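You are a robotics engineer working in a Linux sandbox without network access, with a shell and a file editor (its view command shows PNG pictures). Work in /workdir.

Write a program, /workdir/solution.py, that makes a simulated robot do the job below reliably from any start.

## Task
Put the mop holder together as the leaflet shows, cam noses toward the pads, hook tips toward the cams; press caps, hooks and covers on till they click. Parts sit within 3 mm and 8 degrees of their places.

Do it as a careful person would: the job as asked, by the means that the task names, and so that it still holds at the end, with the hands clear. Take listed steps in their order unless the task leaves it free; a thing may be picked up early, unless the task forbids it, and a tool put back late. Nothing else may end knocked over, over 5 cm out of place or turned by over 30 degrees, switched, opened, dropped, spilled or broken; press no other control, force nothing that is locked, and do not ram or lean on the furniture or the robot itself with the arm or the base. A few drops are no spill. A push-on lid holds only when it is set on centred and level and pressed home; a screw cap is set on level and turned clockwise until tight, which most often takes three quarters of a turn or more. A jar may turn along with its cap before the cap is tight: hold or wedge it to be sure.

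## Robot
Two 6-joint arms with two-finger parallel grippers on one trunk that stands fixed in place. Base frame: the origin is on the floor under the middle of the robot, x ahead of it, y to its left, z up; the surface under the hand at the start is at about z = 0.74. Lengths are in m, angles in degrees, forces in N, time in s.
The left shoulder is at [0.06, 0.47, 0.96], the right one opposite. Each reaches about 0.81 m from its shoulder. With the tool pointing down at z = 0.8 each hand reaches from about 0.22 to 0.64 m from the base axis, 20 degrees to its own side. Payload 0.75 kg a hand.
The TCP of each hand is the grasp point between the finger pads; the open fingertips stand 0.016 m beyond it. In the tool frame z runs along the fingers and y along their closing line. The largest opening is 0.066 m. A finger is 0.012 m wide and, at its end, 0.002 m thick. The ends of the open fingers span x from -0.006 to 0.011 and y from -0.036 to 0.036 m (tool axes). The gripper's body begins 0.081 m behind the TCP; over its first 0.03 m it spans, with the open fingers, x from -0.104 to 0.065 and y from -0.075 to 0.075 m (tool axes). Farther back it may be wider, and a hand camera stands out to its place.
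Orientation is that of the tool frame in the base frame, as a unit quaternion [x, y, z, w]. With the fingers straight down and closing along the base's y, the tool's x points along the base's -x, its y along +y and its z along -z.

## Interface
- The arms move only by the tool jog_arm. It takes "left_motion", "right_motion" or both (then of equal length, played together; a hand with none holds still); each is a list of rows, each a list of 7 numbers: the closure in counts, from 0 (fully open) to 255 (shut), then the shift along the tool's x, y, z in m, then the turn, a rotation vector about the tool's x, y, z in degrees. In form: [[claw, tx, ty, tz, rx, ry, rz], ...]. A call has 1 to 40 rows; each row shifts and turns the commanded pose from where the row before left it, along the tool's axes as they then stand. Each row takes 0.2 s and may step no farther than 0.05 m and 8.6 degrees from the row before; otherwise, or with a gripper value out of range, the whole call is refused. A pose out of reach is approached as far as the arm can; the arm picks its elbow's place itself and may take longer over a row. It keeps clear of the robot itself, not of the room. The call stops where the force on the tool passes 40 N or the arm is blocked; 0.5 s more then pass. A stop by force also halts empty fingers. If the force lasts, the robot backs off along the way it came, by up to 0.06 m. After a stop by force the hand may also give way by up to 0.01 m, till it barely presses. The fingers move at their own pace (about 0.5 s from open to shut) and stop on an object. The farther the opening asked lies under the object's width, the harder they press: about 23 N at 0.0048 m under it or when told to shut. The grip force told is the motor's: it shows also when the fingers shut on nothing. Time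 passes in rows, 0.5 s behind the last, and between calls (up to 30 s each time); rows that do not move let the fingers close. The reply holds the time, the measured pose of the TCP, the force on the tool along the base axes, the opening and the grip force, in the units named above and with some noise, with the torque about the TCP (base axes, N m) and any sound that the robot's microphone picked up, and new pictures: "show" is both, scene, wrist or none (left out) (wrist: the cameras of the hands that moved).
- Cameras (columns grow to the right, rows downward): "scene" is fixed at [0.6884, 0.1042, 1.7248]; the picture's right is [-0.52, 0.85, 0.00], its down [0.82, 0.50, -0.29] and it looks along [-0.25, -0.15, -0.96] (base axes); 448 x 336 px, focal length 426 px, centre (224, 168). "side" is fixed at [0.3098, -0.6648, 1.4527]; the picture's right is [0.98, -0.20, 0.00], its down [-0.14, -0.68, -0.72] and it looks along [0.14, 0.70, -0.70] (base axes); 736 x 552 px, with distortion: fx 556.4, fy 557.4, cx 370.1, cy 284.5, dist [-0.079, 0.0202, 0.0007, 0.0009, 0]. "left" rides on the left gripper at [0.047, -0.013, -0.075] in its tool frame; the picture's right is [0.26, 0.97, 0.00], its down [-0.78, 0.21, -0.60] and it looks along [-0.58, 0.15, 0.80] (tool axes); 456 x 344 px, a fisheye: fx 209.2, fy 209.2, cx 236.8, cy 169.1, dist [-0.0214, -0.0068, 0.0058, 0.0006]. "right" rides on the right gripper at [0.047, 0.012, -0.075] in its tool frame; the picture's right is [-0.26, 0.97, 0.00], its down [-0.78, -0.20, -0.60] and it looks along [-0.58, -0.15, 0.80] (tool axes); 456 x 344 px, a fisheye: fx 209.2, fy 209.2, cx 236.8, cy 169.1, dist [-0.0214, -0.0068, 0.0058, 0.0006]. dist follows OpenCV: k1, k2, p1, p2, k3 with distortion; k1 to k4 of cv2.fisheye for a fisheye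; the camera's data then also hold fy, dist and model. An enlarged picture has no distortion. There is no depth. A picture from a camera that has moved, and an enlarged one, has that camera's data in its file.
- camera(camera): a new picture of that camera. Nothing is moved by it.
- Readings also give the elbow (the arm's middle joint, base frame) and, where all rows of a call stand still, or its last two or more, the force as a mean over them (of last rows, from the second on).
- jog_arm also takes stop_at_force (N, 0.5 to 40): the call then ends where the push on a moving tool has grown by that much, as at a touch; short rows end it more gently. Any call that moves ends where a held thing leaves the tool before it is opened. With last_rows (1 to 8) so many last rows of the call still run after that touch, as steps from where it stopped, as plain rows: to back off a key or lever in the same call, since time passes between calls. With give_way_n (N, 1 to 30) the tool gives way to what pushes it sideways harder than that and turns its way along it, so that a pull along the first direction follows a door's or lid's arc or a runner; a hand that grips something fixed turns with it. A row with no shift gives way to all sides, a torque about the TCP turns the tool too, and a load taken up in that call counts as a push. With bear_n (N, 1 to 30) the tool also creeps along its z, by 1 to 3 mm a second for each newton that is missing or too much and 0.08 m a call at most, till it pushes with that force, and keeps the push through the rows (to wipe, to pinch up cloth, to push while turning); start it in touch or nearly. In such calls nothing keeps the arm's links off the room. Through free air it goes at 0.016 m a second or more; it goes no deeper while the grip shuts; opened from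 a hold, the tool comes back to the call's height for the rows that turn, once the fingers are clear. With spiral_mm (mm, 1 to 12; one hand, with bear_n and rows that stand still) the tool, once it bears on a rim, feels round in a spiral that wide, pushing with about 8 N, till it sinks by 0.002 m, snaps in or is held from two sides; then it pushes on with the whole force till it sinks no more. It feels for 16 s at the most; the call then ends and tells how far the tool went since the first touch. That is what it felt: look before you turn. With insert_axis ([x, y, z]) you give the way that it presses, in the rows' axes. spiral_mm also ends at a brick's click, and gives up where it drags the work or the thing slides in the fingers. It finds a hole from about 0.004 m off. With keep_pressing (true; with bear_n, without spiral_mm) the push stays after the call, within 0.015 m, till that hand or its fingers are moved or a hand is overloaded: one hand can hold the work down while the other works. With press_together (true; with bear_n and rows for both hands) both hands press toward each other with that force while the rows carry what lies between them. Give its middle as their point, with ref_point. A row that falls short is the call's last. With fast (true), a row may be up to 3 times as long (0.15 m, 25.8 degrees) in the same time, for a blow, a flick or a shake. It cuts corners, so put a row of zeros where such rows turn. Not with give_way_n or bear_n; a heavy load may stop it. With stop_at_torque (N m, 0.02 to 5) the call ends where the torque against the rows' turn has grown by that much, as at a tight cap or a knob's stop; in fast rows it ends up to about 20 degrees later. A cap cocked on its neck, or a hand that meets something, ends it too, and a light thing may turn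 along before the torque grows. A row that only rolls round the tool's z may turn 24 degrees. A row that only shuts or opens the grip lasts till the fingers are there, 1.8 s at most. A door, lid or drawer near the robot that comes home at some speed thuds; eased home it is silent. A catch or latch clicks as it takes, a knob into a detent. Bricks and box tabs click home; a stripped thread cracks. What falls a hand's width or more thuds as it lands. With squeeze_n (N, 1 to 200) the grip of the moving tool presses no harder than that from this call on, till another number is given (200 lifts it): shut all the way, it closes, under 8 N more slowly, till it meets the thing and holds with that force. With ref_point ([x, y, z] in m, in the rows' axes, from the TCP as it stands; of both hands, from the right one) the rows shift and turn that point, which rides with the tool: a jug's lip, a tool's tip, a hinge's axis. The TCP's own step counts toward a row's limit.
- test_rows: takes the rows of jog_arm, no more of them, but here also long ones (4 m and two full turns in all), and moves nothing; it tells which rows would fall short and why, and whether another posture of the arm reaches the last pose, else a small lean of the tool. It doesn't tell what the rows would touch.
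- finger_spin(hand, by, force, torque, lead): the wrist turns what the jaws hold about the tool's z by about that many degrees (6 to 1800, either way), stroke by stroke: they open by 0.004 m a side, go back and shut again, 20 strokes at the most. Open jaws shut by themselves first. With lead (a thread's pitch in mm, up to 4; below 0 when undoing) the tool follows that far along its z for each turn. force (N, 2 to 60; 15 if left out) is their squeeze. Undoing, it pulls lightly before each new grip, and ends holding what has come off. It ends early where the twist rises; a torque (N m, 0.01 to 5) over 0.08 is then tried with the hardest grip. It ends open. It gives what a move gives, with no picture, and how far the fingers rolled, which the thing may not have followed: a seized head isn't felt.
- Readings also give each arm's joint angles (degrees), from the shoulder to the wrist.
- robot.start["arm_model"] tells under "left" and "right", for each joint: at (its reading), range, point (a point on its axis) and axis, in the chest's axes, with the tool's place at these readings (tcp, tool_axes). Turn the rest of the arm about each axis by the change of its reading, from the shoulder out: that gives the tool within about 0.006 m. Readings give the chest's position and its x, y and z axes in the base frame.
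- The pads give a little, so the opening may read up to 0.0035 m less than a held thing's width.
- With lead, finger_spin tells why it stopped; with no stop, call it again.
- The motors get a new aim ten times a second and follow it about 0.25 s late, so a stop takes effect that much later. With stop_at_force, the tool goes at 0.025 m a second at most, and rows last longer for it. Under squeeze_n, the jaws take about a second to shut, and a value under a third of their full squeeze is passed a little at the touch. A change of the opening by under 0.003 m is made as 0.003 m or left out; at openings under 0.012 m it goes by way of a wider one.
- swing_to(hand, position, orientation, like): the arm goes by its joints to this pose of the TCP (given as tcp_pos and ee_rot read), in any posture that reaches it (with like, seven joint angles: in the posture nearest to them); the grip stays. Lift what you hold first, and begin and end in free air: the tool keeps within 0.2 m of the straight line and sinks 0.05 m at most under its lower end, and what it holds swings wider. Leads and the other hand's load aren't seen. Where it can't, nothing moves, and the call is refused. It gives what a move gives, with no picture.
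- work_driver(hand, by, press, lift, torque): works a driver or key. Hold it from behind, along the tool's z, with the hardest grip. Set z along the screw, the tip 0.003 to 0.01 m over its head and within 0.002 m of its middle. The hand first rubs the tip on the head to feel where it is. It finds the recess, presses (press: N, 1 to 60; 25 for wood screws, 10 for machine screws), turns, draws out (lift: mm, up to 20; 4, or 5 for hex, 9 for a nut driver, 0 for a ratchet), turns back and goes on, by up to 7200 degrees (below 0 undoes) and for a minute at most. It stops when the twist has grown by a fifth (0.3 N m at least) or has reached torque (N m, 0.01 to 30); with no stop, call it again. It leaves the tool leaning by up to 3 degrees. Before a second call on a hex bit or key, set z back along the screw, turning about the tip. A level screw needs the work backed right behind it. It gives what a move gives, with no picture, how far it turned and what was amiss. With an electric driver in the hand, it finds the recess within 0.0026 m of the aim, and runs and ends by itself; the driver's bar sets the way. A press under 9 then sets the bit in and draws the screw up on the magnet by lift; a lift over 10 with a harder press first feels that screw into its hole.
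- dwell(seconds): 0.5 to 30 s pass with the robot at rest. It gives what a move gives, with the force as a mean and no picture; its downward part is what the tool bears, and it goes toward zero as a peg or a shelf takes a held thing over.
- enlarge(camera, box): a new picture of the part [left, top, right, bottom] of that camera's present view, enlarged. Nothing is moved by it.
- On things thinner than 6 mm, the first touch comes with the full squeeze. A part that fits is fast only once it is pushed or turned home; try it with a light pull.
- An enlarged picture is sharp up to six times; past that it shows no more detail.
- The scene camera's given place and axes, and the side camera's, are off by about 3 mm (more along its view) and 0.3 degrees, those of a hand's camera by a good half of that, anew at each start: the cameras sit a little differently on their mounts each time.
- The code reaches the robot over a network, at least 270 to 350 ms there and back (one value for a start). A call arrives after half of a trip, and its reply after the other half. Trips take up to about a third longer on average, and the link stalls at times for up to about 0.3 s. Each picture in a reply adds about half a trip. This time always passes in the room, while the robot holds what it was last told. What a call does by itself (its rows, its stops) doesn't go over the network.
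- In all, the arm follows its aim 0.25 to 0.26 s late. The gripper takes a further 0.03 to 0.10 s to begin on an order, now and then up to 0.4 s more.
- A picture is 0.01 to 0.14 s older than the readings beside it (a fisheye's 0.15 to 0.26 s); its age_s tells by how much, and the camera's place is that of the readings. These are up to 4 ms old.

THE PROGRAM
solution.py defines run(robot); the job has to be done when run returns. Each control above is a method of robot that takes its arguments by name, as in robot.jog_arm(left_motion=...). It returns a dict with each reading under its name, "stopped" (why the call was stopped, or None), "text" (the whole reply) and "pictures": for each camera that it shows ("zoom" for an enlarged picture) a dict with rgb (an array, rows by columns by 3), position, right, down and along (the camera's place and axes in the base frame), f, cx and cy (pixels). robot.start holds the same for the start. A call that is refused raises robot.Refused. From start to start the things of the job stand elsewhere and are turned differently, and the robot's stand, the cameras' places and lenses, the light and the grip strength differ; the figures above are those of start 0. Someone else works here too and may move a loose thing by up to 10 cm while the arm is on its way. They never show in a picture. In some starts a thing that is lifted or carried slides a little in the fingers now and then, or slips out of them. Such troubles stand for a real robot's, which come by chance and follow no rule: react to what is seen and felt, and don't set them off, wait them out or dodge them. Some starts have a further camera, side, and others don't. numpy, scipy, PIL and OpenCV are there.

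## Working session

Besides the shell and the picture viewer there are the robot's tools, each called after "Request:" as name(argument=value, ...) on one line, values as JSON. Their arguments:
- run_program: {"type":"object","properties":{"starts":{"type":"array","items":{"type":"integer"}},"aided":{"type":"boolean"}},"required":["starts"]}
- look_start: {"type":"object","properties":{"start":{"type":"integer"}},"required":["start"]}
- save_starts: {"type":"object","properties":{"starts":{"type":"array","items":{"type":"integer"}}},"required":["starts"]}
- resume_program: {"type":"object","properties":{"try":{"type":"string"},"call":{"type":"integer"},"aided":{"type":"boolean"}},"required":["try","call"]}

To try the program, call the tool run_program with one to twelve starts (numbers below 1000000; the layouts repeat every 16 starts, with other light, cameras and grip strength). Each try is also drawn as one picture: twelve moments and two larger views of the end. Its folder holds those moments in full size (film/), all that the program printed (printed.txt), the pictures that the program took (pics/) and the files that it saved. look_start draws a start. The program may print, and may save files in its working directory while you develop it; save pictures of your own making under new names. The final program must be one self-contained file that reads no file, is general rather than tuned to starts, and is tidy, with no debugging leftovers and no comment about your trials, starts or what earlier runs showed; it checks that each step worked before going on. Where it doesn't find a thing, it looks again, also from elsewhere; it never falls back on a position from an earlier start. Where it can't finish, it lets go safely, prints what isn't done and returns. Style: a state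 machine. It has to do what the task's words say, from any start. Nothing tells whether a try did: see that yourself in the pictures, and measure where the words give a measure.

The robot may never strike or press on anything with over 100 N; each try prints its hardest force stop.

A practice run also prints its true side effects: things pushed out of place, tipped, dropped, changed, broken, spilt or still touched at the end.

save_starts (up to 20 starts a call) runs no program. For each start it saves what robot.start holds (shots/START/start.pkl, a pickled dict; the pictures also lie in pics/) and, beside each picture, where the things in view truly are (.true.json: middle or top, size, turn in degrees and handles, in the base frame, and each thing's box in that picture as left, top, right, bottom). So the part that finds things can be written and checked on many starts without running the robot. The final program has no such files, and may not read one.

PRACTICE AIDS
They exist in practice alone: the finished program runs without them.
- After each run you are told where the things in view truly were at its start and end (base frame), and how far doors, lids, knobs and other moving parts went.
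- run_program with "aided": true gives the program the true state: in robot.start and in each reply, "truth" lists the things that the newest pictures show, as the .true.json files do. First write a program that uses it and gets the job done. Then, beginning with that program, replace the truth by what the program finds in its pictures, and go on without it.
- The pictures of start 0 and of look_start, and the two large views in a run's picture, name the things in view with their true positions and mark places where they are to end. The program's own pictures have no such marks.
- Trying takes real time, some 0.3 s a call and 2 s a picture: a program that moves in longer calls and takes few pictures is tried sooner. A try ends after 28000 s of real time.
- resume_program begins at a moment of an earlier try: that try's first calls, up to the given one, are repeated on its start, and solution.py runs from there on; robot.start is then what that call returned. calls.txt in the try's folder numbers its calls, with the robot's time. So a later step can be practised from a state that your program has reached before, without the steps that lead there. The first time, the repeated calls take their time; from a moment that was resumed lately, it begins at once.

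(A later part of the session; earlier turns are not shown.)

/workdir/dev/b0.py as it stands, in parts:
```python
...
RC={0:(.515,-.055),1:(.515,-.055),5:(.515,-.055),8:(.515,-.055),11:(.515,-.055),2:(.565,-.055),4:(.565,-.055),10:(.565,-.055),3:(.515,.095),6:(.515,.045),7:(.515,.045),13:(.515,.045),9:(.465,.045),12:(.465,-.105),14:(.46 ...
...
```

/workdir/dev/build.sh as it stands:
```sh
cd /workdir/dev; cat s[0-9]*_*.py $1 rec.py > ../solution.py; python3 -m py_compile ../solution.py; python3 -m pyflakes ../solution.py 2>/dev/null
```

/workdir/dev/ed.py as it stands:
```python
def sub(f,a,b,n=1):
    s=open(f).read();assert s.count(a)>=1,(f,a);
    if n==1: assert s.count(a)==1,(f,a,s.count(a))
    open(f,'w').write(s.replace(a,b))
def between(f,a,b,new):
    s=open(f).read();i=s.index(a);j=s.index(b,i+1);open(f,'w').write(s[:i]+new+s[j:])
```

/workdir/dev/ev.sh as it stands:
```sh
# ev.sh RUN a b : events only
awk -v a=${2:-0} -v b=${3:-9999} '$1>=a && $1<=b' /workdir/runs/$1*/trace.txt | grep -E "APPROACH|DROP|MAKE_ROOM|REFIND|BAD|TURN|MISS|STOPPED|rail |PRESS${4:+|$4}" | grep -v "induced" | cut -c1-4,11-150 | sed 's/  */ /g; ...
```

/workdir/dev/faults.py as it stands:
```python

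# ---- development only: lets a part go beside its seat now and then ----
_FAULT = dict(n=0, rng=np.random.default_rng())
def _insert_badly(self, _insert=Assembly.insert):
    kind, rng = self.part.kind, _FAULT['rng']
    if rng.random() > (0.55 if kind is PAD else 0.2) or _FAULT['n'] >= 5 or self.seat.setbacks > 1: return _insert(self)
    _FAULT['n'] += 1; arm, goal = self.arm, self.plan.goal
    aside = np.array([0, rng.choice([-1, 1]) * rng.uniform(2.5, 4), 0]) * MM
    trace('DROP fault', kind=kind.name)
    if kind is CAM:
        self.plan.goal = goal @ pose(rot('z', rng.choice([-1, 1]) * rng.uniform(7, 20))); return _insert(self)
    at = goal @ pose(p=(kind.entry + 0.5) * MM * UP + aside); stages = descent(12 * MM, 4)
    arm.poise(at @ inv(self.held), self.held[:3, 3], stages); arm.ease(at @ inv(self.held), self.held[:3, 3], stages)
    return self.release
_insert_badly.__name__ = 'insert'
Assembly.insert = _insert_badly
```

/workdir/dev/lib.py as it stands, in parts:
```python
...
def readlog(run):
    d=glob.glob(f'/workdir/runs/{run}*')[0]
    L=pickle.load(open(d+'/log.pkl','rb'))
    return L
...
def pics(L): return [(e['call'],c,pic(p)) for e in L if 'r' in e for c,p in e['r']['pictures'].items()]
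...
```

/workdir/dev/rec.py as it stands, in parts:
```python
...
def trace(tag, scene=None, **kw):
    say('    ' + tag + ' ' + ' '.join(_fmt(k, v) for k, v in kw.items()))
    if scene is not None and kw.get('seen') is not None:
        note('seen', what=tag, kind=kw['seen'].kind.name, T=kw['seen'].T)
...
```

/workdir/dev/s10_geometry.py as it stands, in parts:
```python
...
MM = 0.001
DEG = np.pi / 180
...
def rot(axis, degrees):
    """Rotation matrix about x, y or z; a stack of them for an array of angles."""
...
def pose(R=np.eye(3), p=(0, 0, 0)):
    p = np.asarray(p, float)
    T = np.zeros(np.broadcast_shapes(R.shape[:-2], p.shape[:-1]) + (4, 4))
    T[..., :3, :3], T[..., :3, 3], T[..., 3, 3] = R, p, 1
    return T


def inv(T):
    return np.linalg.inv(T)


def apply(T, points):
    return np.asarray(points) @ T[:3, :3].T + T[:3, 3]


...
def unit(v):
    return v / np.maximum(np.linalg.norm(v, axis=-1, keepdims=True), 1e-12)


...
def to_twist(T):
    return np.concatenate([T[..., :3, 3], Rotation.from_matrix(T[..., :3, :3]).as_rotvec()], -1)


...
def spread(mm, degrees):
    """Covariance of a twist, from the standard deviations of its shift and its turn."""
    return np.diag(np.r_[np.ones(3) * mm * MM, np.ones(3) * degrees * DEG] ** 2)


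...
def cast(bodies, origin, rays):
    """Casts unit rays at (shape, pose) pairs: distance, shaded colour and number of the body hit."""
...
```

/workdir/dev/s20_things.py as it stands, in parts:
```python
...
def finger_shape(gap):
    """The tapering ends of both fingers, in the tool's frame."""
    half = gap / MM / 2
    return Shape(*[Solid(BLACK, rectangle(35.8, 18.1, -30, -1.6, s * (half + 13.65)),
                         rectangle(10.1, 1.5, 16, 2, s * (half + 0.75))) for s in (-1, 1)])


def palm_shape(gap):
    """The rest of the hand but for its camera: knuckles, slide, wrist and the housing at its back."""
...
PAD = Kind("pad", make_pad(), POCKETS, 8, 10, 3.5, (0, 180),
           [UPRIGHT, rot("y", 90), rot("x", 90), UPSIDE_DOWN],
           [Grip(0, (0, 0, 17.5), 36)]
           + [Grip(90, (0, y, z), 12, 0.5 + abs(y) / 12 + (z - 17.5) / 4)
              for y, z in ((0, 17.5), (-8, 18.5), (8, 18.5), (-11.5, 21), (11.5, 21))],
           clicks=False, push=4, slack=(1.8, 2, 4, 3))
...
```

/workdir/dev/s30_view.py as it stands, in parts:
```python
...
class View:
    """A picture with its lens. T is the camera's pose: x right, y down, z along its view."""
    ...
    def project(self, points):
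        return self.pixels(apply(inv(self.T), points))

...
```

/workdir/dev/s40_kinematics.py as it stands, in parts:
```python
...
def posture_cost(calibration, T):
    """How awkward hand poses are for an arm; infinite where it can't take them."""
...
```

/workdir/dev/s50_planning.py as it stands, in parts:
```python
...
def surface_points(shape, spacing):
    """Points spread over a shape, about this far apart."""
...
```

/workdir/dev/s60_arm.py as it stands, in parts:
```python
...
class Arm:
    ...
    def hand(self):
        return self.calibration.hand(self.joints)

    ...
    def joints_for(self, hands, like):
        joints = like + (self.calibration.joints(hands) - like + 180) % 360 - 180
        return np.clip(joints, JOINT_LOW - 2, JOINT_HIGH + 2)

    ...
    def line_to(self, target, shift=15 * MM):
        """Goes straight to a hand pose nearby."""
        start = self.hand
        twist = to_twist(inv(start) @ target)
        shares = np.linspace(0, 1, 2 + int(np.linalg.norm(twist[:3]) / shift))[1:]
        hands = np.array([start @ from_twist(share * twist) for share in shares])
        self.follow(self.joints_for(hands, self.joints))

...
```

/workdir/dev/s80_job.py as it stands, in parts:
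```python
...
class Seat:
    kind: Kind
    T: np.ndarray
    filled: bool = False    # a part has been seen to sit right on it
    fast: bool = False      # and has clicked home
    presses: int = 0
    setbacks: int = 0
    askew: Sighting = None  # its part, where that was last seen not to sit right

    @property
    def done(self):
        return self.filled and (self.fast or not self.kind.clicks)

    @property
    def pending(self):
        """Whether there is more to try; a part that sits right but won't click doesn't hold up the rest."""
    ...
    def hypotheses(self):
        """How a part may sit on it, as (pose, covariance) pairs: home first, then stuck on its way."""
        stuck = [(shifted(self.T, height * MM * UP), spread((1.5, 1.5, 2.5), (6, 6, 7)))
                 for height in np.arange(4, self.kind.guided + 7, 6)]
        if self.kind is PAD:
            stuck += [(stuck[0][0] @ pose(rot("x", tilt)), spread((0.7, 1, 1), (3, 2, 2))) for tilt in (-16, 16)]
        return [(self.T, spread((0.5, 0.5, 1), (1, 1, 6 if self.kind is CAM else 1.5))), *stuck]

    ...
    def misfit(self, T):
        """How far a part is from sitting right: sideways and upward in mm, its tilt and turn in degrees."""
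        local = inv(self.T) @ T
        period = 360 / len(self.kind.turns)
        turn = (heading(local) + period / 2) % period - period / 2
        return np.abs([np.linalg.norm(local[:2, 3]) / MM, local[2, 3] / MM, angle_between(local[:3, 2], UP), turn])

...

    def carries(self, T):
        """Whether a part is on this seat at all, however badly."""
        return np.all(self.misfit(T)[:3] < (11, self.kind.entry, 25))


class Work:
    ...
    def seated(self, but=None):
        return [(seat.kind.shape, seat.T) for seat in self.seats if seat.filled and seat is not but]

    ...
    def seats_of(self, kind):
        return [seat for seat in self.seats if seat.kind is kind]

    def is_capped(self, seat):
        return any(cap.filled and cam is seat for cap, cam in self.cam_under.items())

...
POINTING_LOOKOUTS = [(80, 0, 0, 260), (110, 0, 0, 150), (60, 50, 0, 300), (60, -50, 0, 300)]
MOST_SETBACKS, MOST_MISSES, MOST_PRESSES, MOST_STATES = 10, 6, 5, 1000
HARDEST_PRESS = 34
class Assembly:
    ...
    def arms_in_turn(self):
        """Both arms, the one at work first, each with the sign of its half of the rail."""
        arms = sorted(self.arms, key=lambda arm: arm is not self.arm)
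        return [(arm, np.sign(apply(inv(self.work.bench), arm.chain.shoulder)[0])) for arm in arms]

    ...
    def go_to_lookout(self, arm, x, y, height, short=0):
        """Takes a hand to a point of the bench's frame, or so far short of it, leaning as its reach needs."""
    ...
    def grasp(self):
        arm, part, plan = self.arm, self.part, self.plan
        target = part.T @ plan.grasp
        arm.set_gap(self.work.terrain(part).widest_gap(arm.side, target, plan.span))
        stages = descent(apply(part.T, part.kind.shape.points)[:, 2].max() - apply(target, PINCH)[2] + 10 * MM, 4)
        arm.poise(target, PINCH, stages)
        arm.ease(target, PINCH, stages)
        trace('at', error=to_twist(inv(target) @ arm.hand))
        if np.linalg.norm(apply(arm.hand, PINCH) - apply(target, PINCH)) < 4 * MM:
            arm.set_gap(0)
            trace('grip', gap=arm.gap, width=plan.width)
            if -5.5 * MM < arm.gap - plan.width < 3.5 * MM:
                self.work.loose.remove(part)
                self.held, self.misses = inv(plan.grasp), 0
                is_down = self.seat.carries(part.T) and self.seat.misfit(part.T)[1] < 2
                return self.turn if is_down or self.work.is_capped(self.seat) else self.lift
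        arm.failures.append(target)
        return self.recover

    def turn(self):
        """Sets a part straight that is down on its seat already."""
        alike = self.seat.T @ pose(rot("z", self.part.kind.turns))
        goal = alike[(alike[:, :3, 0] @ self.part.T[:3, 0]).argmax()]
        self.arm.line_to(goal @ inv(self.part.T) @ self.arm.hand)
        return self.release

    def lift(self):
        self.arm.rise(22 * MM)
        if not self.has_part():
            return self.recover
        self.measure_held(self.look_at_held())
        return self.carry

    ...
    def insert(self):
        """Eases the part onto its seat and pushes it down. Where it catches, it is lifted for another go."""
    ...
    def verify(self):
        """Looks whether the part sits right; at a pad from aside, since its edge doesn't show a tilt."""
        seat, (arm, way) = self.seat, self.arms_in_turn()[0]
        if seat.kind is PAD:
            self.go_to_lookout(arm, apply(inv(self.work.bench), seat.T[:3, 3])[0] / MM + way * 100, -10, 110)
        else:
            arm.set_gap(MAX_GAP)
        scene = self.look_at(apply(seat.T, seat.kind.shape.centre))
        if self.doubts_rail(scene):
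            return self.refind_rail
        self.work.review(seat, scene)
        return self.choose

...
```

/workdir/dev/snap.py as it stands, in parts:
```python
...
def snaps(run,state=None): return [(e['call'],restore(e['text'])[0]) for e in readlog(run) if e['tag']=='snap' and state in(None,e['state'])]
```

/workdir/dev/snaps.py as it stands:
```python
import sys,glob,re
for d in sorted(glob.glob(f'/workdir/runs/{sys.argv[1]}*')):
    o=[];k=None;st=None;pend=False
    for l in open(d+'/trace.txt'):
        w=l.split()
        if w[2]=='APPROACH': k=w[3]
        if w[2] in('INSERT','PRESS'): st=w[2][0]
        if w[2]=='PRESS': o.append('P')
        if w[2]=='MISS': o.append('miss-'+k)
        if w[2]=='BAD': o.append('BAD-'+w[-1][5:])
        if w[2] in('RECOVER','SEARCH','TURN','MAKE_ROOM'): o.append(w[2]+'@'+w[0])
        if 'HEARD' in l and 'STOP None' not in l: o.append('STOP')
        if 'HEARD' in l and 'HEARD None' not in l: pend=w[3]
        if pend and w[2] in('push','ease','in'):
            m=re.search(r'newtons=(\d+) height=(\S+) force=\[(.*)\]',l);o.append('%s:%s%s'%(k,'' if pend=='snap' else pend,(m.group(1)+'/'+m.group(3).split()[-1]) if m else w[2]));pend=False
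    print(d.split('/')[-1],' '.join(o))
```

```bash
cd /workdir/dev && for s in 150 152 148 146 147 156; do echo "== $s"; sh ev.sh 025_start$s | cut -c1-2600; done
```

```text
== 150
| 40 A cam [-337 -19 11] -> 80 left c10.9 w28 tilt 40>40| 68 MISS | 91 A cam [-301 78 11] -> -20 left c8.0 w28 tilt 15>15| 131 A cam [-402 100 12] -> -120 left c8.6 w39 tilt 0>0| 160 MISS | 183 A pad [ 94 -143 14] -> 33 left c9.0 w36 tilt 35>35| 200 DROP fault pad| 213 BAD SEAT pad| 213 A pad [33 12 25] -> 33 left c9.6 w36 tilt 33>35| 231 DROP fault pad| 244 BAD SEAT pad| 244 A pad [33 13 26] -> 33 left c9.6 w12 tilt 40>35| 273 MISS | 289 A pad [ 50 -130 14] -> 33 left c8.4 w36 tilt -30>-30| 327 A pad [ 188 -171 15] -> -67 left c8.0 w12 tilt 30>30| 346 DROP fault pad| 359 BAD SEAT pad| 359 A pad [-67 14 22] -> -67 left c5.4 w36 tilt 10>10| 362 A pad [-74 14 27] -> -67 left c6.8 w12 tilt 7>25| 400 BAD SEAT pad| 400 A pad [-67 14 26] -> -67 left c5.4 w36 tilt 10>10| 412 TURN | 419 BAD SEAT pad| 419 A pad [-68 15 26] -> -67 left c5.6 w36 tilt 13>10| 438 REFIND_RAIL | 464 BAD SEAT pad| 464 A pad [-68 14 26] -> -67 left c5.8 w12 tilt 7>5| 475 TURN | 482 BAD SEAT pad| 482 A pad [-68 14 27] -> -67 left c6.2 w12 tilt 18>10| 485 A pad [211 80 14] -> 133 right c6.2 w12 tilt 15>15| 506 DROP fault pad| 520 BAD SEAT pad| 520 A pad [135 11 29] -> 133 right c7.1 w12 tilt 25>15| 548 MISS | 569 BAD SEAT pad| 569 A pad [133 14 22] -> 133 right c6.2 w36 tilt -10>-10| 576 BAD SEAT cam| 582 REFIND_RAIL | 589 BAD SEAT cam| 595 A cam [85 16 20] -> 80 right c7.2 w28 tilt 25>25| 607 TURN | 613 A cam [-115 16 21] -> -120 left c5.3 w28 tilt 1>0| 631 A cam [-115 16 21] -> -120 left c5.8 w28 tilt -1>0| 634 A cam [-107 44 17] -> -120 left c9.8 w39 tilt 0>0| 638 A cam [-123 47 18] -> -120 left c7.7 w28 tilt -19>-20| 642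 A cam [-104 44 25] -> -120 left c7.9 w39 tilt 9>10| 645 A cam [-108 29 16] -> -120 left c6.9 w28 tilt 19>20| 648 A cam [-121 29 15] -> -120 left c7.3 w39 tilt 3>5| 651 A cam [-109 29 20] -> -120 left c6.8 w28 tilt 19>20| 654 A cam [-122 29 13] -> -120 left c6.2 w28 tilt 11>10| 672 REFIND_RAIL (x2)| 706 BAD SEAT cam(x2)| 706 BAD SEAT pad
== 152
| 40 A cam [-358 4 11] -> -20 left c10.8 w28 tilt 40>40| 71 MISS (x2)| 108 A cam [-237 77 12] -> 80 S left c10.4 w28 tilt 10>10| 134 A cam [ -50 -120 12] -> 80 right c5.2 w28 tilt 5>5| 175 A cam [-305 125 12] -> -120 left c6.7 w28 tilt 20>20| 216 A pad [ 292 -167 15] -> -67 right c13.3 w12 tilt -40>-40| 256 BAD SEAT pad| 256 A pad [-65 14 26] -> -67 left c11.0 w12 tilt -36>-35| 275 STOPPED why=stopped in row 2 (left hand): the force on the tool passed its limit 40 N (the readings are from after the stop); the co| 277 STOPPED why=stopped in row 3 (left hand): the force on the tool passed its limit 40 N (the readings are from after the stop); the co| 295 MISS | 298 DROP fault pad| 311 REFIND_RAIL | 316 rail cha=[-16.2 2.7 -6.3 -0.5 1.6 0.9]| 319 BAD SEAT pad| 325 A pad [-67 11 30] -> -67 left c8.7 w36 tilt 28>28| 344 A pad [-67 11 30] -> -67 left c9.4 w12 tilt -38>-24| 347 A pad [-58 13 31] -> -67 left c10.6 w36 tilt -16>-33| 364 A pad [-64 15 41] -> -67 left c9.5 w12 tilt -32>-29| 369 A pad [-57 16 31] -> -67 left c10.4 w12 tilt 54>29| 372 A pad [-62 20 43] -> -67 left c10.3 w12 tilt -49>-29| 375 A pad [-57 13 37] -> -67 left c8.8 w12 tilt 25>29| 378 A pad [-63 20 44] -> -67 left c9.9 w12 tilt -32>-29
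== 148
| 40 A cam [-343 -113 12] -> -20 S left c16.7 w28 tilt 5>5| 66 A cam [ -50 -150 12] -> -20 right c11.6 w28 tilt 40>40| 106 A cam [-387 -46 12] -> 80 S left c12.1 w28 tilt 5>5| 134 A cam [ -60 -150 12] -> 80 right c6.7 w28 tilt 20>20| 175 A cam [-268 35 11] -> -120 left c11.3 w39 tilt 35>35| 215 A pad [ 105 -103 14] -> -67 S right c21.5 w36 tilt -0>0| 244 A pad [ -10 -150 14] -> -67 left c16.5 w12 tilt -45>-45| 283 A pad [ 317 -144 14] -> 33 right c8.0 w12 tilt 25>25| 304 DROP fault pad| 317 BAD SEAT pad| 317 A pad [35 11 30] -> 33 right c8.9 w12 tilt 37>25| 347 MISS | 350 DROP fault pad| 363 BAD SEAT pad| 363 A pad [35 11 30] -> 33 right c8.6 w12 tilt 34>25| 395 A pad [ -60 -150 14] -> 33 right c7.8 w12 tilt 25>25| 423 MISS | 445 BAD SEAT pad| 445 A pad [36 12 30] -> 33 right c9.0 w12 tilt 30>25| 475 MISS (x6)| 561 A pad [301 -34 14] -> 33 right c7.9 w12 tilt -25>-25| 598 A pad [ -90 -110 14] -> 133 right c6.5 w12 tilt 20>20| 616 DROP fault pad| 629 BAD SEAT pad| 629 A pad [135 13 29] -> 133 right c6.4 w36 tilt 23>15| 632 A pad [133 15 27] -> 133 right c6.7 w12 tilt 7>25| 662 MISS (x2)| 700 BAD SEAT pad| 700 A pad [135 13 30] -> 133 right c6.4 w36 tilt 21>15| 713 A cap [-226 78 7] -> -20 left c12.6 w21 tilt 45>45| 730 DROP fault cap| 742 BAD SEAT cap| 742 A cap [-20 16 50] -> -20 right c8.2 w21 tilt 29>30| 748 A cap [-326 111 7] -> -20 left c13.9 w21 tilt 45>45| 787 A cap [-376 96 8] -> 80 S left c12.1 w21 tilt 26>25| 814 A cap [ -40 -100 7] -> 80 right c5.6 w21 tilt 15>15| 854 MAKE_ROOM (x6)
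== 146
| 40 A pad [-45 76 14] -> -67 S right c30.4 w36 tilt 55>55| 68 A cam [-239 -59 12] -> -20 S left c15.9 w28 tilt -0>0| 96 A cam [-120 -150 12] -> -20 right c10.8 w28 tilt -40>-40| 137 A cam [-298 105 12] -> -120 S left c15.1 w28 tilt 25>25| 167 A cam [-120 -150 12] -> -120 left c8.4 w28 tilt 30>30| 196 MISS | 219 A cam [-399 -71 12] -> 80 S left c13.9 w28 tilt -15>-15| 245 A cam [ -60 -160 12] -> 80 right c6.6 w28 tilt 20>20| 286 A pad [ -60 -100 14] -> -67 left c14.4 w12 tilt 45>45| 292 A pad [235 -14 14] -> -67 S right c19.6 w36 tilt -0>0| 320 A pad [ -10 -140 14] -> -67 left c14.5 w12 tilt 45>45| 359 A pad [ -59 -101 15] -> 33 right c7.4 w12 tilt 25>25| 399 A pad [ 204 -184 14] -> 133 right c5.6 w36 tilt 8>10| 436 BAD SEAT pad| 436 A pad [133 14 22] -> 133 right c5.5 w36 tilt 10>10| 449 A cap [-360 -124 7] -> -20 S left c12.6 w21 tilt -0>0| 475 A cap [-110 -140 7] -> -20 right c7.6 w21 tilt 30>30| 517 A cap [-265 26 10] -> -120 S left c15.5 w21 tilt 5>5| 523 A cap [-266 27 9] -> -120 left c6.6 w21 tilt 25>25| 561 MAKE_ROOM | 561 A cap [-412 40 10] -> 80 S left c0.8 w14 tilt -20>-20| 564 A cap [-414 43 9] -> 80 S left c11.8 w21 tilt 20>20| 593 A cap [ -60 -150 7] -> 80 right c5.6 w21 tilt 15>15| 642 A hook [181 -95 36] -> -120 S right c16.0 w12 tilt -45>32| 672 A hook [-110 -140 5] -> -120 left c8.4 w12 tilt -47>30| 692 DROP fault hook| 704 BAD SEAT hook| 704 A hook [-122 -18 40] -> -120 left c7.3 w12 tilt 18>30| 719 A hook [-122 -18 40] -> -120 left c7.5 w12 tilt -18>-30| 722 A hook [-123 -10 40] -> -120 left c10.4 w12 tilt -13>-50| 725 A hook [-123 -19 36] -> -120 left c7.4 w12 tilt -9>-20| 737 TURN | 743 PRESS | 762 A hook [240 -96 36] -> -20 right c7.6 w12 tilt 25>25| 801 A hook [300 -93 32] -> 80 right c5.2 w12 tilt 5>5| 838 A cover [ 70 -125 7] -> -167 left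 c10.9 w58 tilt 35>35| 879 A cover [-237 124 7] -> 167 S left c14.0 w25 tilt 35>35| 907 A cover [ -10 -140 7] -> 167 right c6.1 w58 tilt 0>0| 928 DROP fault cover| 939 BAD SEAT cover| 939 A cover [167 3 19] -> 167 right c6.5 w58 tilt 1>0| 975 PRESS 
== 147
| 40 A pad [104 81 14] -> -67 S left c19.3 w12 tilt -45>-45| 66 A cam [-324 107 12] -> 80 left c9.0 w28 tilt 30>30| 95 MISS | 118 A cam [-242 29 12] -> -20 left c5.8 w28 tilt -10>-10| 156 A cam [-260 115 12] -> -120 left c5.5 w28 tilt -10>-10| 186 MISS | 189 DROP fault cam| 200 MISS | 222 BAD SEAT cam| 222 A cam [-115 18 21] -> -120 left c5.1 w28 tilt -0>0| 234 TURN | 240 A pad [309 102 14] -> 133 right c8.6 w36 tilt 30>30| 260 DROP fault pad| 273 BAD SEAT pad| 273 A pad [135 11 30] -> 133 right c9.6 w12 tilt 41>30| 291 DROP fault pad| 303 BAD SEAT pad| 303 A pad [134 12 26] -> 133 right c9.0 w12 tilt 43>30| 332 MISS | 354 BAD SEAT pad| 354 A pad [134 14 26] -> 133 right c8.7 w12 tilt 38>30| 361 A pad [ 136 -141 14] -> 33 left c6.8 w12 tilt 20>20| 381 DROP fault pad| 394 BAD SEAT pad| 394 A pad [32 14 26] -> 33 left c7.3 w36 tilt 31>25| 397 A pad [33 15 27] -> 33 left c8.5 w12 tilt 17>35| 421 MISS | 443 BAD SEAT pad| 443 A pad [31 13 31] -> 33 left c7.6 w36 tilt 32>25| 446 A pad [ -10 -130 14] -> -67 left c5.1 w36 tilt 0>0| 464 DROP fault pad| 476 BAD SEAT pad| 476 A pad [-67 14 22] -> -67 left c5.1 w36 tilt 0>0| 479 A pad [-67 15 24] -> -67 left c7.4 w12 tilt 2>20| 516 BAD SEAT pad| 516 A pad [-70 12 30] -> -67 left c5.7 w36 tilt 9>0| 529 A cap [-241 -35 7] -> 80 left c7.1 w21 tilt 25>25| 570 A cap [-337 -29 7] -> -20 left c5.2 w21 tilt 10>10| 606 A cap [-378 -140 7] -> -120 left c5.1 w21 tilt 0>0| 651 A hook [180 -95 33] -> -20 left c11.9 w8 tilt 45>45| 691 A hook [240 -95 33] -> -120 left c16.0 w8 tilt 50>50| 707 A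 hook [239 -95 36] -> -120 left c15.4 w8 tilt -50>-50| 748 A hook [300 -95 33] -> 80 right c9.3 w12 tilt -34>-35| 788 A cover [ 98 -195 9] -> 167 right c7.0 w25 tilt 15>15| 823 PRESS | 841 A cover [ -90 -185 8] -> -167 left c6.6 w58 tilt 10>10
== 156
| 40 A cam [-256 76 12] -> 80 S left c10.2 w28 tilt -0>0| 66 A cam [-100 -110 12] -> 80 right c5.1 w28 tilt 0>0| 106 A cam [-324 -25 12] -> -20 S left c10.2 w28 tilt 0>0| 135 A cam [-100 -110 12] -> -20 right c5.1 w28 tilt 0>0| 141 A cam [-149 -89 14] -> -20 right c6.4 w28 tilt 15>15| 179 A cam [-343 99 12] -> -120 left c6.4 w28 tilt 20>20| 219 A pad [159 82 14] -> -67 right c5.4 w36 tilt 10>10| 240 DROP fault pad| 252 BAD SEAT pad| 252 A pad [-65 11 30] -> -67 right c6.5 w36 tilt 15>10| 271 DROP fault pad| 283 BAD SEAT pad| 283 A pad [-67 14 22] -> -67 right c5.4 w36 tilt 10>10| 286 A pad [-67 15 27] -> -67 right c6.4 w12 tilt -6>10| 324 BAD SEAT pad| 324 A pad [-67 14 22] -> -67 right c5.4 w36 tilt 10>10| 327 A pad [413 -56 14] -> 133 right c5.4 w36 tilt -10>-10| 362 BAD SEAT pad| 362 A pad [133 14 22] -> 133 right c5.2 w36 tilt 0>0| 365 A pad [289 -43 14] -> 33 right c5.8 w12 tilt -10>-10| 382 DROP fault pad| 394 BAD SEAT pad| 394 A pad [33 15 29] -> 33 right c5.7 w12 tilt -6>5| 412 DROP fault pad| 425 BAD SEAT pad| 425 A pad [32 16 25] -> 33 right c5.8 w12 tilt -9>5| 462 BAD SEAT pad| 462 A pad [35 13 30] -> 33 right c5.6 w36 tilt 3>-5| 475 A cap [-197 -195 7] -> -120 left c5.6 w21 tilt 15>15| 492 DROP fault cap| 503 BAD SEAT cap| 503 A cap [-120 17 51] -> -120 left c5.6 w21 tilt 13>15| 506 A cap [-392 -116 7] -> -120 left c5.9 w21 tilt 15>15| 541 A cap [-265 -48 7] -> 80 S left c10.0 w21 tilt 0>0| 566 A cap [-100 -110 7] -> 80 right c5.0 w21 tilt 0>0| 607 A cap [-120 74 8] -> -20 left c11.8 w21 tilt -40>-40| 657 A hook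 [180 -95 33] -> -120 right c6.1 w12 tilt 15>15| 694 A hook [240 -93 32] -> -20 right c5.1 w12 tilt -0>0| 730 A hook [300 -95 33] -> 80 right c5.1 w12 tilt -1>0| 767 A cover [-53 114 8] -> 167 right c10.8 w25 tilt -20>-20| 806 PRESS | 825 A cover [-319 -152 7] -> -167 left c6.5 w58 tilt 10>10
```

```bash
cd /workdir/dev && cat > p1.py <<'EOF'
from show import *
import re
exec([l for l in open('b0.py') if l.startswith('RC=')][0])
for d in sorted(glob.glob('/workdir/runs/'+sys.argv[1]+'*')):
    run=d.split('/')[-1];s=int(run.split('start')[1]);L=readlog(run);TR={e['call']:e['r'].get('truth') for e in L if 'r' in e};rail=pose(rot('z',-90),(*RC[s%16],0.749))
    seen={e['call']:e['T'] for e in L if e['tag']=='seen'};rl={e['call']:e['rail'] for e in L if e['tag']=='look'};st=None;lines=open(d+'/trace.txt').readlines()
    for i,l in enumerate(lines):
        w=l.split()
        if w[2].isupper() and w[2] not in('BAD','HEARD'): st=w[2]
        if st=='VERIFY' and 'review kind=pad' in l:
            c=int(w[0]);T=inv(rl[c])@seen[c];p=apply(T,PAD.shape.centre)*1000
            P=[(apply(inv(rail),x['centre'])*1000,x['tilt']) for x in TR[c] if x['name']=='grip pad'];q,t=min(P,key=lambda a:np.linalg.norm(a[0]-p))
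            print(s,c,'true',q.round().astype(int),t,'seen',p.round().astype(int),(to_twist(T)[3:]/DEG).round().astype(int),*w[4:7],w[-1][5:],'BAD' if 'BAD' in lines[i+1] else '')
EOF
python3 p1.py 025 | sed 's/  */ /g'
```

```text
146 359 true [-66 15 22] 0 seen [-67 14 22] [ 0 0 -1] o0.77 s0.90 v0.79 =0.03 
146 399 true [34 14 22] 0 seen [33 14 22] [0 0 0] o0.87 s1.00 v0.37 =-0.10 
146 436 true [134 13 22] 0 seen [133 14 22] [0 0 0] o0.84 s1.00 v0.16 =-0.11 BAD
147 273 true [132 14 27] 19 seen [135 11 30] [11 7 0] o0.83 s0.71 v0.30 =0.10 BAD
147 303 true [133 13 26] 18 seen [134 12 26] [13 1 1] o0.70 s0.82 v0.15 =0.13 BAD
147 354 true [132 14 22] 0 seen [134 14 26] [8 1 1] o0.66 s0.74 v0.06 =0.33 BAD
147 394 true [33 16 26] 18 seen [32 14 26] [-2 -6 3] o0.78 s0.60 v0.15 =0.15 BAD
147 443 true [33 15 22] 0 seen [31 13 31] [ 4 -7 -4] o0.74 s1.00 v0.08 =0.07 BAD
147 476 true [-67 15 26] 18 seen [-67 14 22] [0 0 0] o0.75 s0.55 v0.18 =-0.10 BAD
147 516 true [-67 14 22] 0 seen [-70 12 30] [ 4 -10 -1] o0.82 s0.87 v0.13 =0.08 BAD
148 283 true [-67 13 22] 0 seen [-67 14 22] [0 0 0] o0.82 s0.96 v0.70 =-0.00 
148 317 true [33 13 26] 18 seen [35 11 30] [12 4 3] o0.82 s0.81 v0.38 =0.24 BAD
148 363 true [33 13 27] 19 seen [35 11 30] [9 4 4] o0.87 s0.78 v0.41 =0.24 BAD
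148 445 true [33 14 22] 0 seen [36 12 30] [5 9 1] o0.90 s0.88 v0.41 =0.08 BAD
148 598 true [33 14 22] 0 seen [33 14 22] [ 0 0 -1] o0.84 s1.00 v0.41 =0.05 
148 629 true [133 16 26] 18 seen [135 13 29] [-3 8 1] o0.92 s0.85 v0.16 =0.43 BAD
148 700 true [133 15 22] 0 seen [135 13 30] [4 6 2] o0.84 s0.96 v0.13 =0.09 BAD
150 213 true [33 15 27] 20 seen [33 12 25] [ 7 1 -7] o0.79 s0.81 v0.43 =0.22 BAD
150 244 true [32 14 27] 19 seen [33 13 26] [ 5 1 -8] o0.80 s0.75 v0.53 =0.16 BAD
150 327 true [32 13 28] 0 seen [33 14 22] [0 0 0] o0.76 s1.00 v0.36 =0.01 
150 359 true [-68 21 32] 18 seen [-67 14 22] [0 0 0] o0.34 s0.00 v0.08 =0.10 BAD
150 400 true [-68 20 28] 0 seen [-67 14 26] [0 0 0] o0.42 s0.00 v0.03 =0.15 BAD
150 419 true [-67 22 28] 4 seen [-68 15 26] [ 1 -3 -2] o0.77 s0.91 v0.24 =0.07 BAD
150 464 true [-68 22 28] 4 seen [-68 14 26] [ 2 -2 -1] o0.81 s0.89 v0.14 =0.13 BAD
150 482 true [-68 26 28] 4 seen [-68 14 27] [ 8 -1 -1] o0.43 s0.59 v0.05 =0.41 BAD
150 520 true [132 12 29] 14 seen [135 11 29] [10 6 0] o0.79 s0.71 v0.24 =0.12 BAD
150 569 true [133 15 25] 4 seen [133 14 22] [0 0 0] o0.74 s0.94 v0.14 =-0.04 BAD
152 256 true [-68 14 22] 0 seen [-65 14 26] [ 1 6 -5] o0.96 s0.91 v0.36 =0.11 BAD
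156 252 true [-67 13 27] 19 seen [-65 11 30] [9 5 2] o0.80 s0.77 v0.23 =0.12 BAD
156 283 true [-67 14 27] 20 seen [-67 14 22] [0 0 0] o0.77 s0.60 v0.18 =0.02 BAD
156 324 true [-67 13 22] 0 seen [-67 14 22] [0 0 0] o0.78 s1.00 v0.11 =0.01 BAD
156 362 true [134 13 22] 0 seen [133 14 22] [0 0 0] o0.77 s1.00 v0.19 =0.00 BAD
156 394 true [34 14 26] 18 seen [33 15 29] [-11 0 5] o0.79 s0.94 v0.17 =0.38 BAD
156 425 true [34 14 26] 18 seen [32 16 25] [-14 -1 2] o0.91 s0.89 v0.18 =0.43 BAD
156 462 true [33 13 22] 0 seen [35 13 30] [4 8 2] o0.92 s0.88 v0.19 =0.08 BAD
```

```bash
cd /workdir/dev && H=330 S=260 python3 show.py 025_start147 273 354 394 443
```

```text
(no output)
```

View /tmp/a.png

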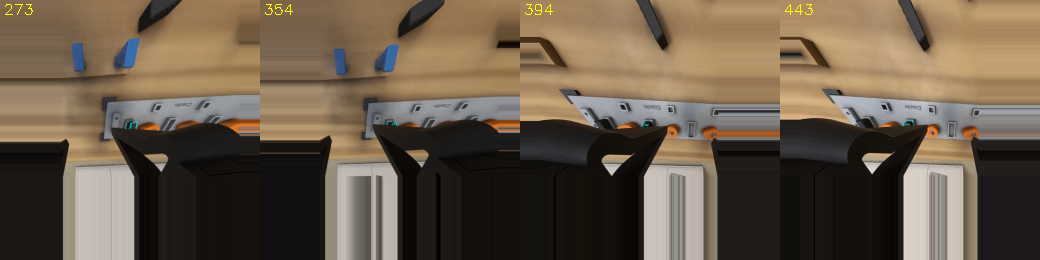

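```bash
cd /workdir/dev && cat > /tmp/e3.py <<'EOF'
import sys; sys.path.insert(0,'/workdir/dev')
from ed import *
f='s80_job.py'
sub(f,'''            stuck += [(stuck[0][0] @ pose(rot("x", tilt)), spread((0.7, 1, 1), (3, 2, 2))) for tilt in (-16, 16)]
''','''            stuck[:1] = [(self.T @ pose(rot("x", tilt), np.array([0, tilt / 5, 5]) * MM), spread((0.4, 1, 1), (3, 1, 1)))
                         for tilt in (-18, 0, 18)]
''')
sub(f,'''    def carries(self, T):''','''    def guides(self, T):
        """Whether a part has entered this seat, so that it need only be set straight."""
        return np.all(self.misfit(T)[:3] < (5.5, self.kind.entry - 3, 25))

    def carries(self, T):''')
sub(f,'''    presses: int = 0
''','''    presses: int = 0
    straightenings: int = 0
''')
between(f,'                is_down = ','        arm.failures.append(target)','''                in_place = self.seat.guides(part.T) and self.seat.straightenings < MOST_STRAIGHTENINGS
                return self.straighten if in_place or self.work.is_capped(self.seat) else self.lift
''')
between(f,'    def turn(self):','    def lift(self):','''    def straighten(self):
        """Sets a part right that has entered its seat already. Drawing it out could lift the rail with it."""
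        arm, seat, clicks = self.arm, self.seat, self.arm.clicks
        alike = seat.T @ pose(rot("z", seat.kind.turns))
        goal = alike[(alike[:, :3, 0] @ self.part.T[:3, 0]).argmax()]
        seat.straightenings += 1
        target = goal @ inv(self.part.T) @ arm.hand
        for _ in range(2):
            arm.line_to(target)
        seat.fast = seat.kind.clicks and arm.clicks > clicks
        return self.release

''')
sub(f,'MOST_SETBACKS, MOST_MISSES, MOST_PRESSES, MOST_STATES = 10, 6, 5, 1000','MOST_SETBACKS, MOST_MISSES, MOST_STRAIGHTENINGS, MOST_PRESSES, MOST_STATES = 10, 6, 4, 5, 1000')
sub(f,'/ MM + way * 100, -10, 110)','/ MM + way * 100, 55, 22, 95)')
sub('ev.sh','TURN','STRAIGHTEN');sub('snaps.py',"'TURN'","'STRAIGHTEN'")
EOF
python3 /tmp/e3.py && cat > p2.py <<'EOF'
from show import *
from snap import *
for run in('024_start130','024_start131','024_start136','024_start140','024_start137','024_start135'):
    j=snaps(run,'inspect')[-1][1];w=j.work;L=readlog(run);P=dict((c,p) for n,c,p in pics(L[:1]));o=[]
    for arm,way in j.arms_in_turn():
        lens=View(P[arm.side])
        for seat in w.seats_of(PAD):
            H=[];j.travel=H.append;j.use=lambda a:a
            j.go_to_lookout(arm, apply(inv(w.bench), seat.T[:3, 3])[0] / MM + way * 100, float(sys.argv[1]), 22, 95)
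            cost=posture_cost(arm.calibration,H[0]);h=arm.calibration.hand(arm.joints_for(H[0],np.zeros(6)));cam=h@arm.mount;lens.T=cam
            pts=apply(seat.T,surface_points(PAD.shape,4*MM));own=cast([(PAD.shape,seat.T),(finger_shape(.066),h),(palm_shape(.066),h),*w.seated(but=seat)],cam[:3,3],unit(pts-cam[:3,3]))[2]
            e=apply(inv(seat.T),cam[:3,3]);o.append('%s%.0f c%.0f hid%.2f/%.2f ex%.2f %s'%(arm.side[0],apply(inv(w.bench), seat.T[:3, 3])[0]/MM,cost,np.isin(own,(1,2)).mean(),(own>2).mean(),abs(unit(e)[0]),lens.project(seat.T[:3,3]).round().astype(int)))
    print(run[-3:],' | '.join(o))
EOF
python3 p2.py 55
```

```text
130 r-67 c1 hid0.00/0.11 ex0.63 [336  40] | r33 c0 hid0.00/0.00 ex0.55 [341  44] | r133 c0 hid0.00/0.00 ex0.49 [343  47] | l-67 c0 hid0.00/0.01 ex0.61 [133  42] | l33 c1 hid0.00/0.20 ex0.68 [140  38] | l133 c2 hid0.00/0.28 ex0.78 [152  30]
131 r-67 c1 hid0.00/0.20 ex0.73 [323  34] | r33 c1 hid0.00/0.10 ex0.65 [332  39] | r133 c0 hid0.00/0.00 ex0.54 [340  45] | l-67 c0 hid0.00/0.00 ex0.46 [131  51] | l33 c0 hid0.00/0.00 ex0.53 [134  49] | l133 c0 hid0.00/0.03 ex0.61 [139  45]
136 r-67 c0 hid0.00/0.01 ex0.58 [337  45] | r33 c0 hid0.00/0.00 ex0.50 [341  49] | r133 c0 hid0.00/0.00 ex0.46 [342  50] | l-67 c0 hid0.00/0.00 ex0.58 [134  43] | l33 c1 hid0.00/0.07 ex0.66 [140  39] | l133 c1 hid0.00/0.25 ex0.77 [153  31]
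140 l-67 c0 hid0.00/0.00 ex0.55 [132  44] | l33 c1 hid0.00/0.05 ex0.68 [142  38] | l133 c1 hid0.00/0.20 ex0.78 [156  31] | r-67 c0 hid0.00/0.00 ex0.46 [341  51] | r33 c0 hid0.00/0.00 ex0.46 [341  51] | r133 c0 hid0.00/0.00 ex0.46 [341  51]
137 l-67 c0 hid0.00/0.00 ex0.46 [130  50] | l33 c0 hid0.00/0.00 ex0.50 [132  48] | l133 c0 hid0.00/0.02 ex0.59 [138  45] | r-67 c0 hid0.00/0.01 ex0.63 [331  42] | r33 c0 hid0.00/0.00 ex0.54 [338  46] | r133 c0 hid0.00/0.00 ex0.46 [342  49]
135 r-67 c1 hid0.00/0.07 ex0.65 [329  39] | r33 c0 hid0.00/0.01 ex0.57 [336  43] | r133 c0 hid0.00/0.00 ex0.49 [340  46] | l-67 c0 hid0.00/0.00 ex0.46 [130  51] | l33 c0 hid0.00/0.00 ex0.54 [134  48] | l133 c1 hid0.00/0.09 ex0.65 [142  42]
```

```bash
cd /workdir/dev && sed -i 's/way \* 100/way * 85/' p2.py && python3 p2.py 38 | cut -c1-260 | head -3; sed -i 's|/ MM + way \* 100, 55, 22, 95)|/ MM + way * 85, 40, 22, 95)|' s80_job.py; sh build.sh faults.py
```

```text
130 r-67 c0 hid0.00/0.04 ex0.55 [321  56] | r33 c0 hid0.00/0.00 ex0.47 [325  60] | r133 c0 hid0.00/0.00 ex0.43 [327  62] | l-67 c0 hid0.00/0.00 ex0.55 [150  56] | l33 c1 hid0.00/0.25 ex0.63 [157  51] | l133 c2 hid0.00/0.56 ex0.74 [168  43]
131 r-67 c1 hid0.00/0.32 ex0.68 [308  48] | r33 c0 hid0.00/0.05 ex0.56 [319  55] | r133 c0 hid0.00/0.00 ex0.48 [324  60] | l-67 c0 hid0.00/0.00 ex0.40 [146  67] | l33 c0 hid0.00/0.00 ex0.43 [148  65] | l133 c0 hid0.00/0.02 ex0.55 [155  59]
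136 r-67 c0 hid0.00/0.00 ex0.52 [321  60] | r33 c0 hid0.00/0.00 ex0.44 [326  63] | r133 c0 hid0.00/0.00 ex0.40 [327  65] | l-67 c0 hid0.00/0.00 ex0.48 [148  60] | l33 c1 hid0.00/0.07 ex0.61 [156  53] | l133 c1 hid0.00/0.45 ex0.72 [168  45]
```

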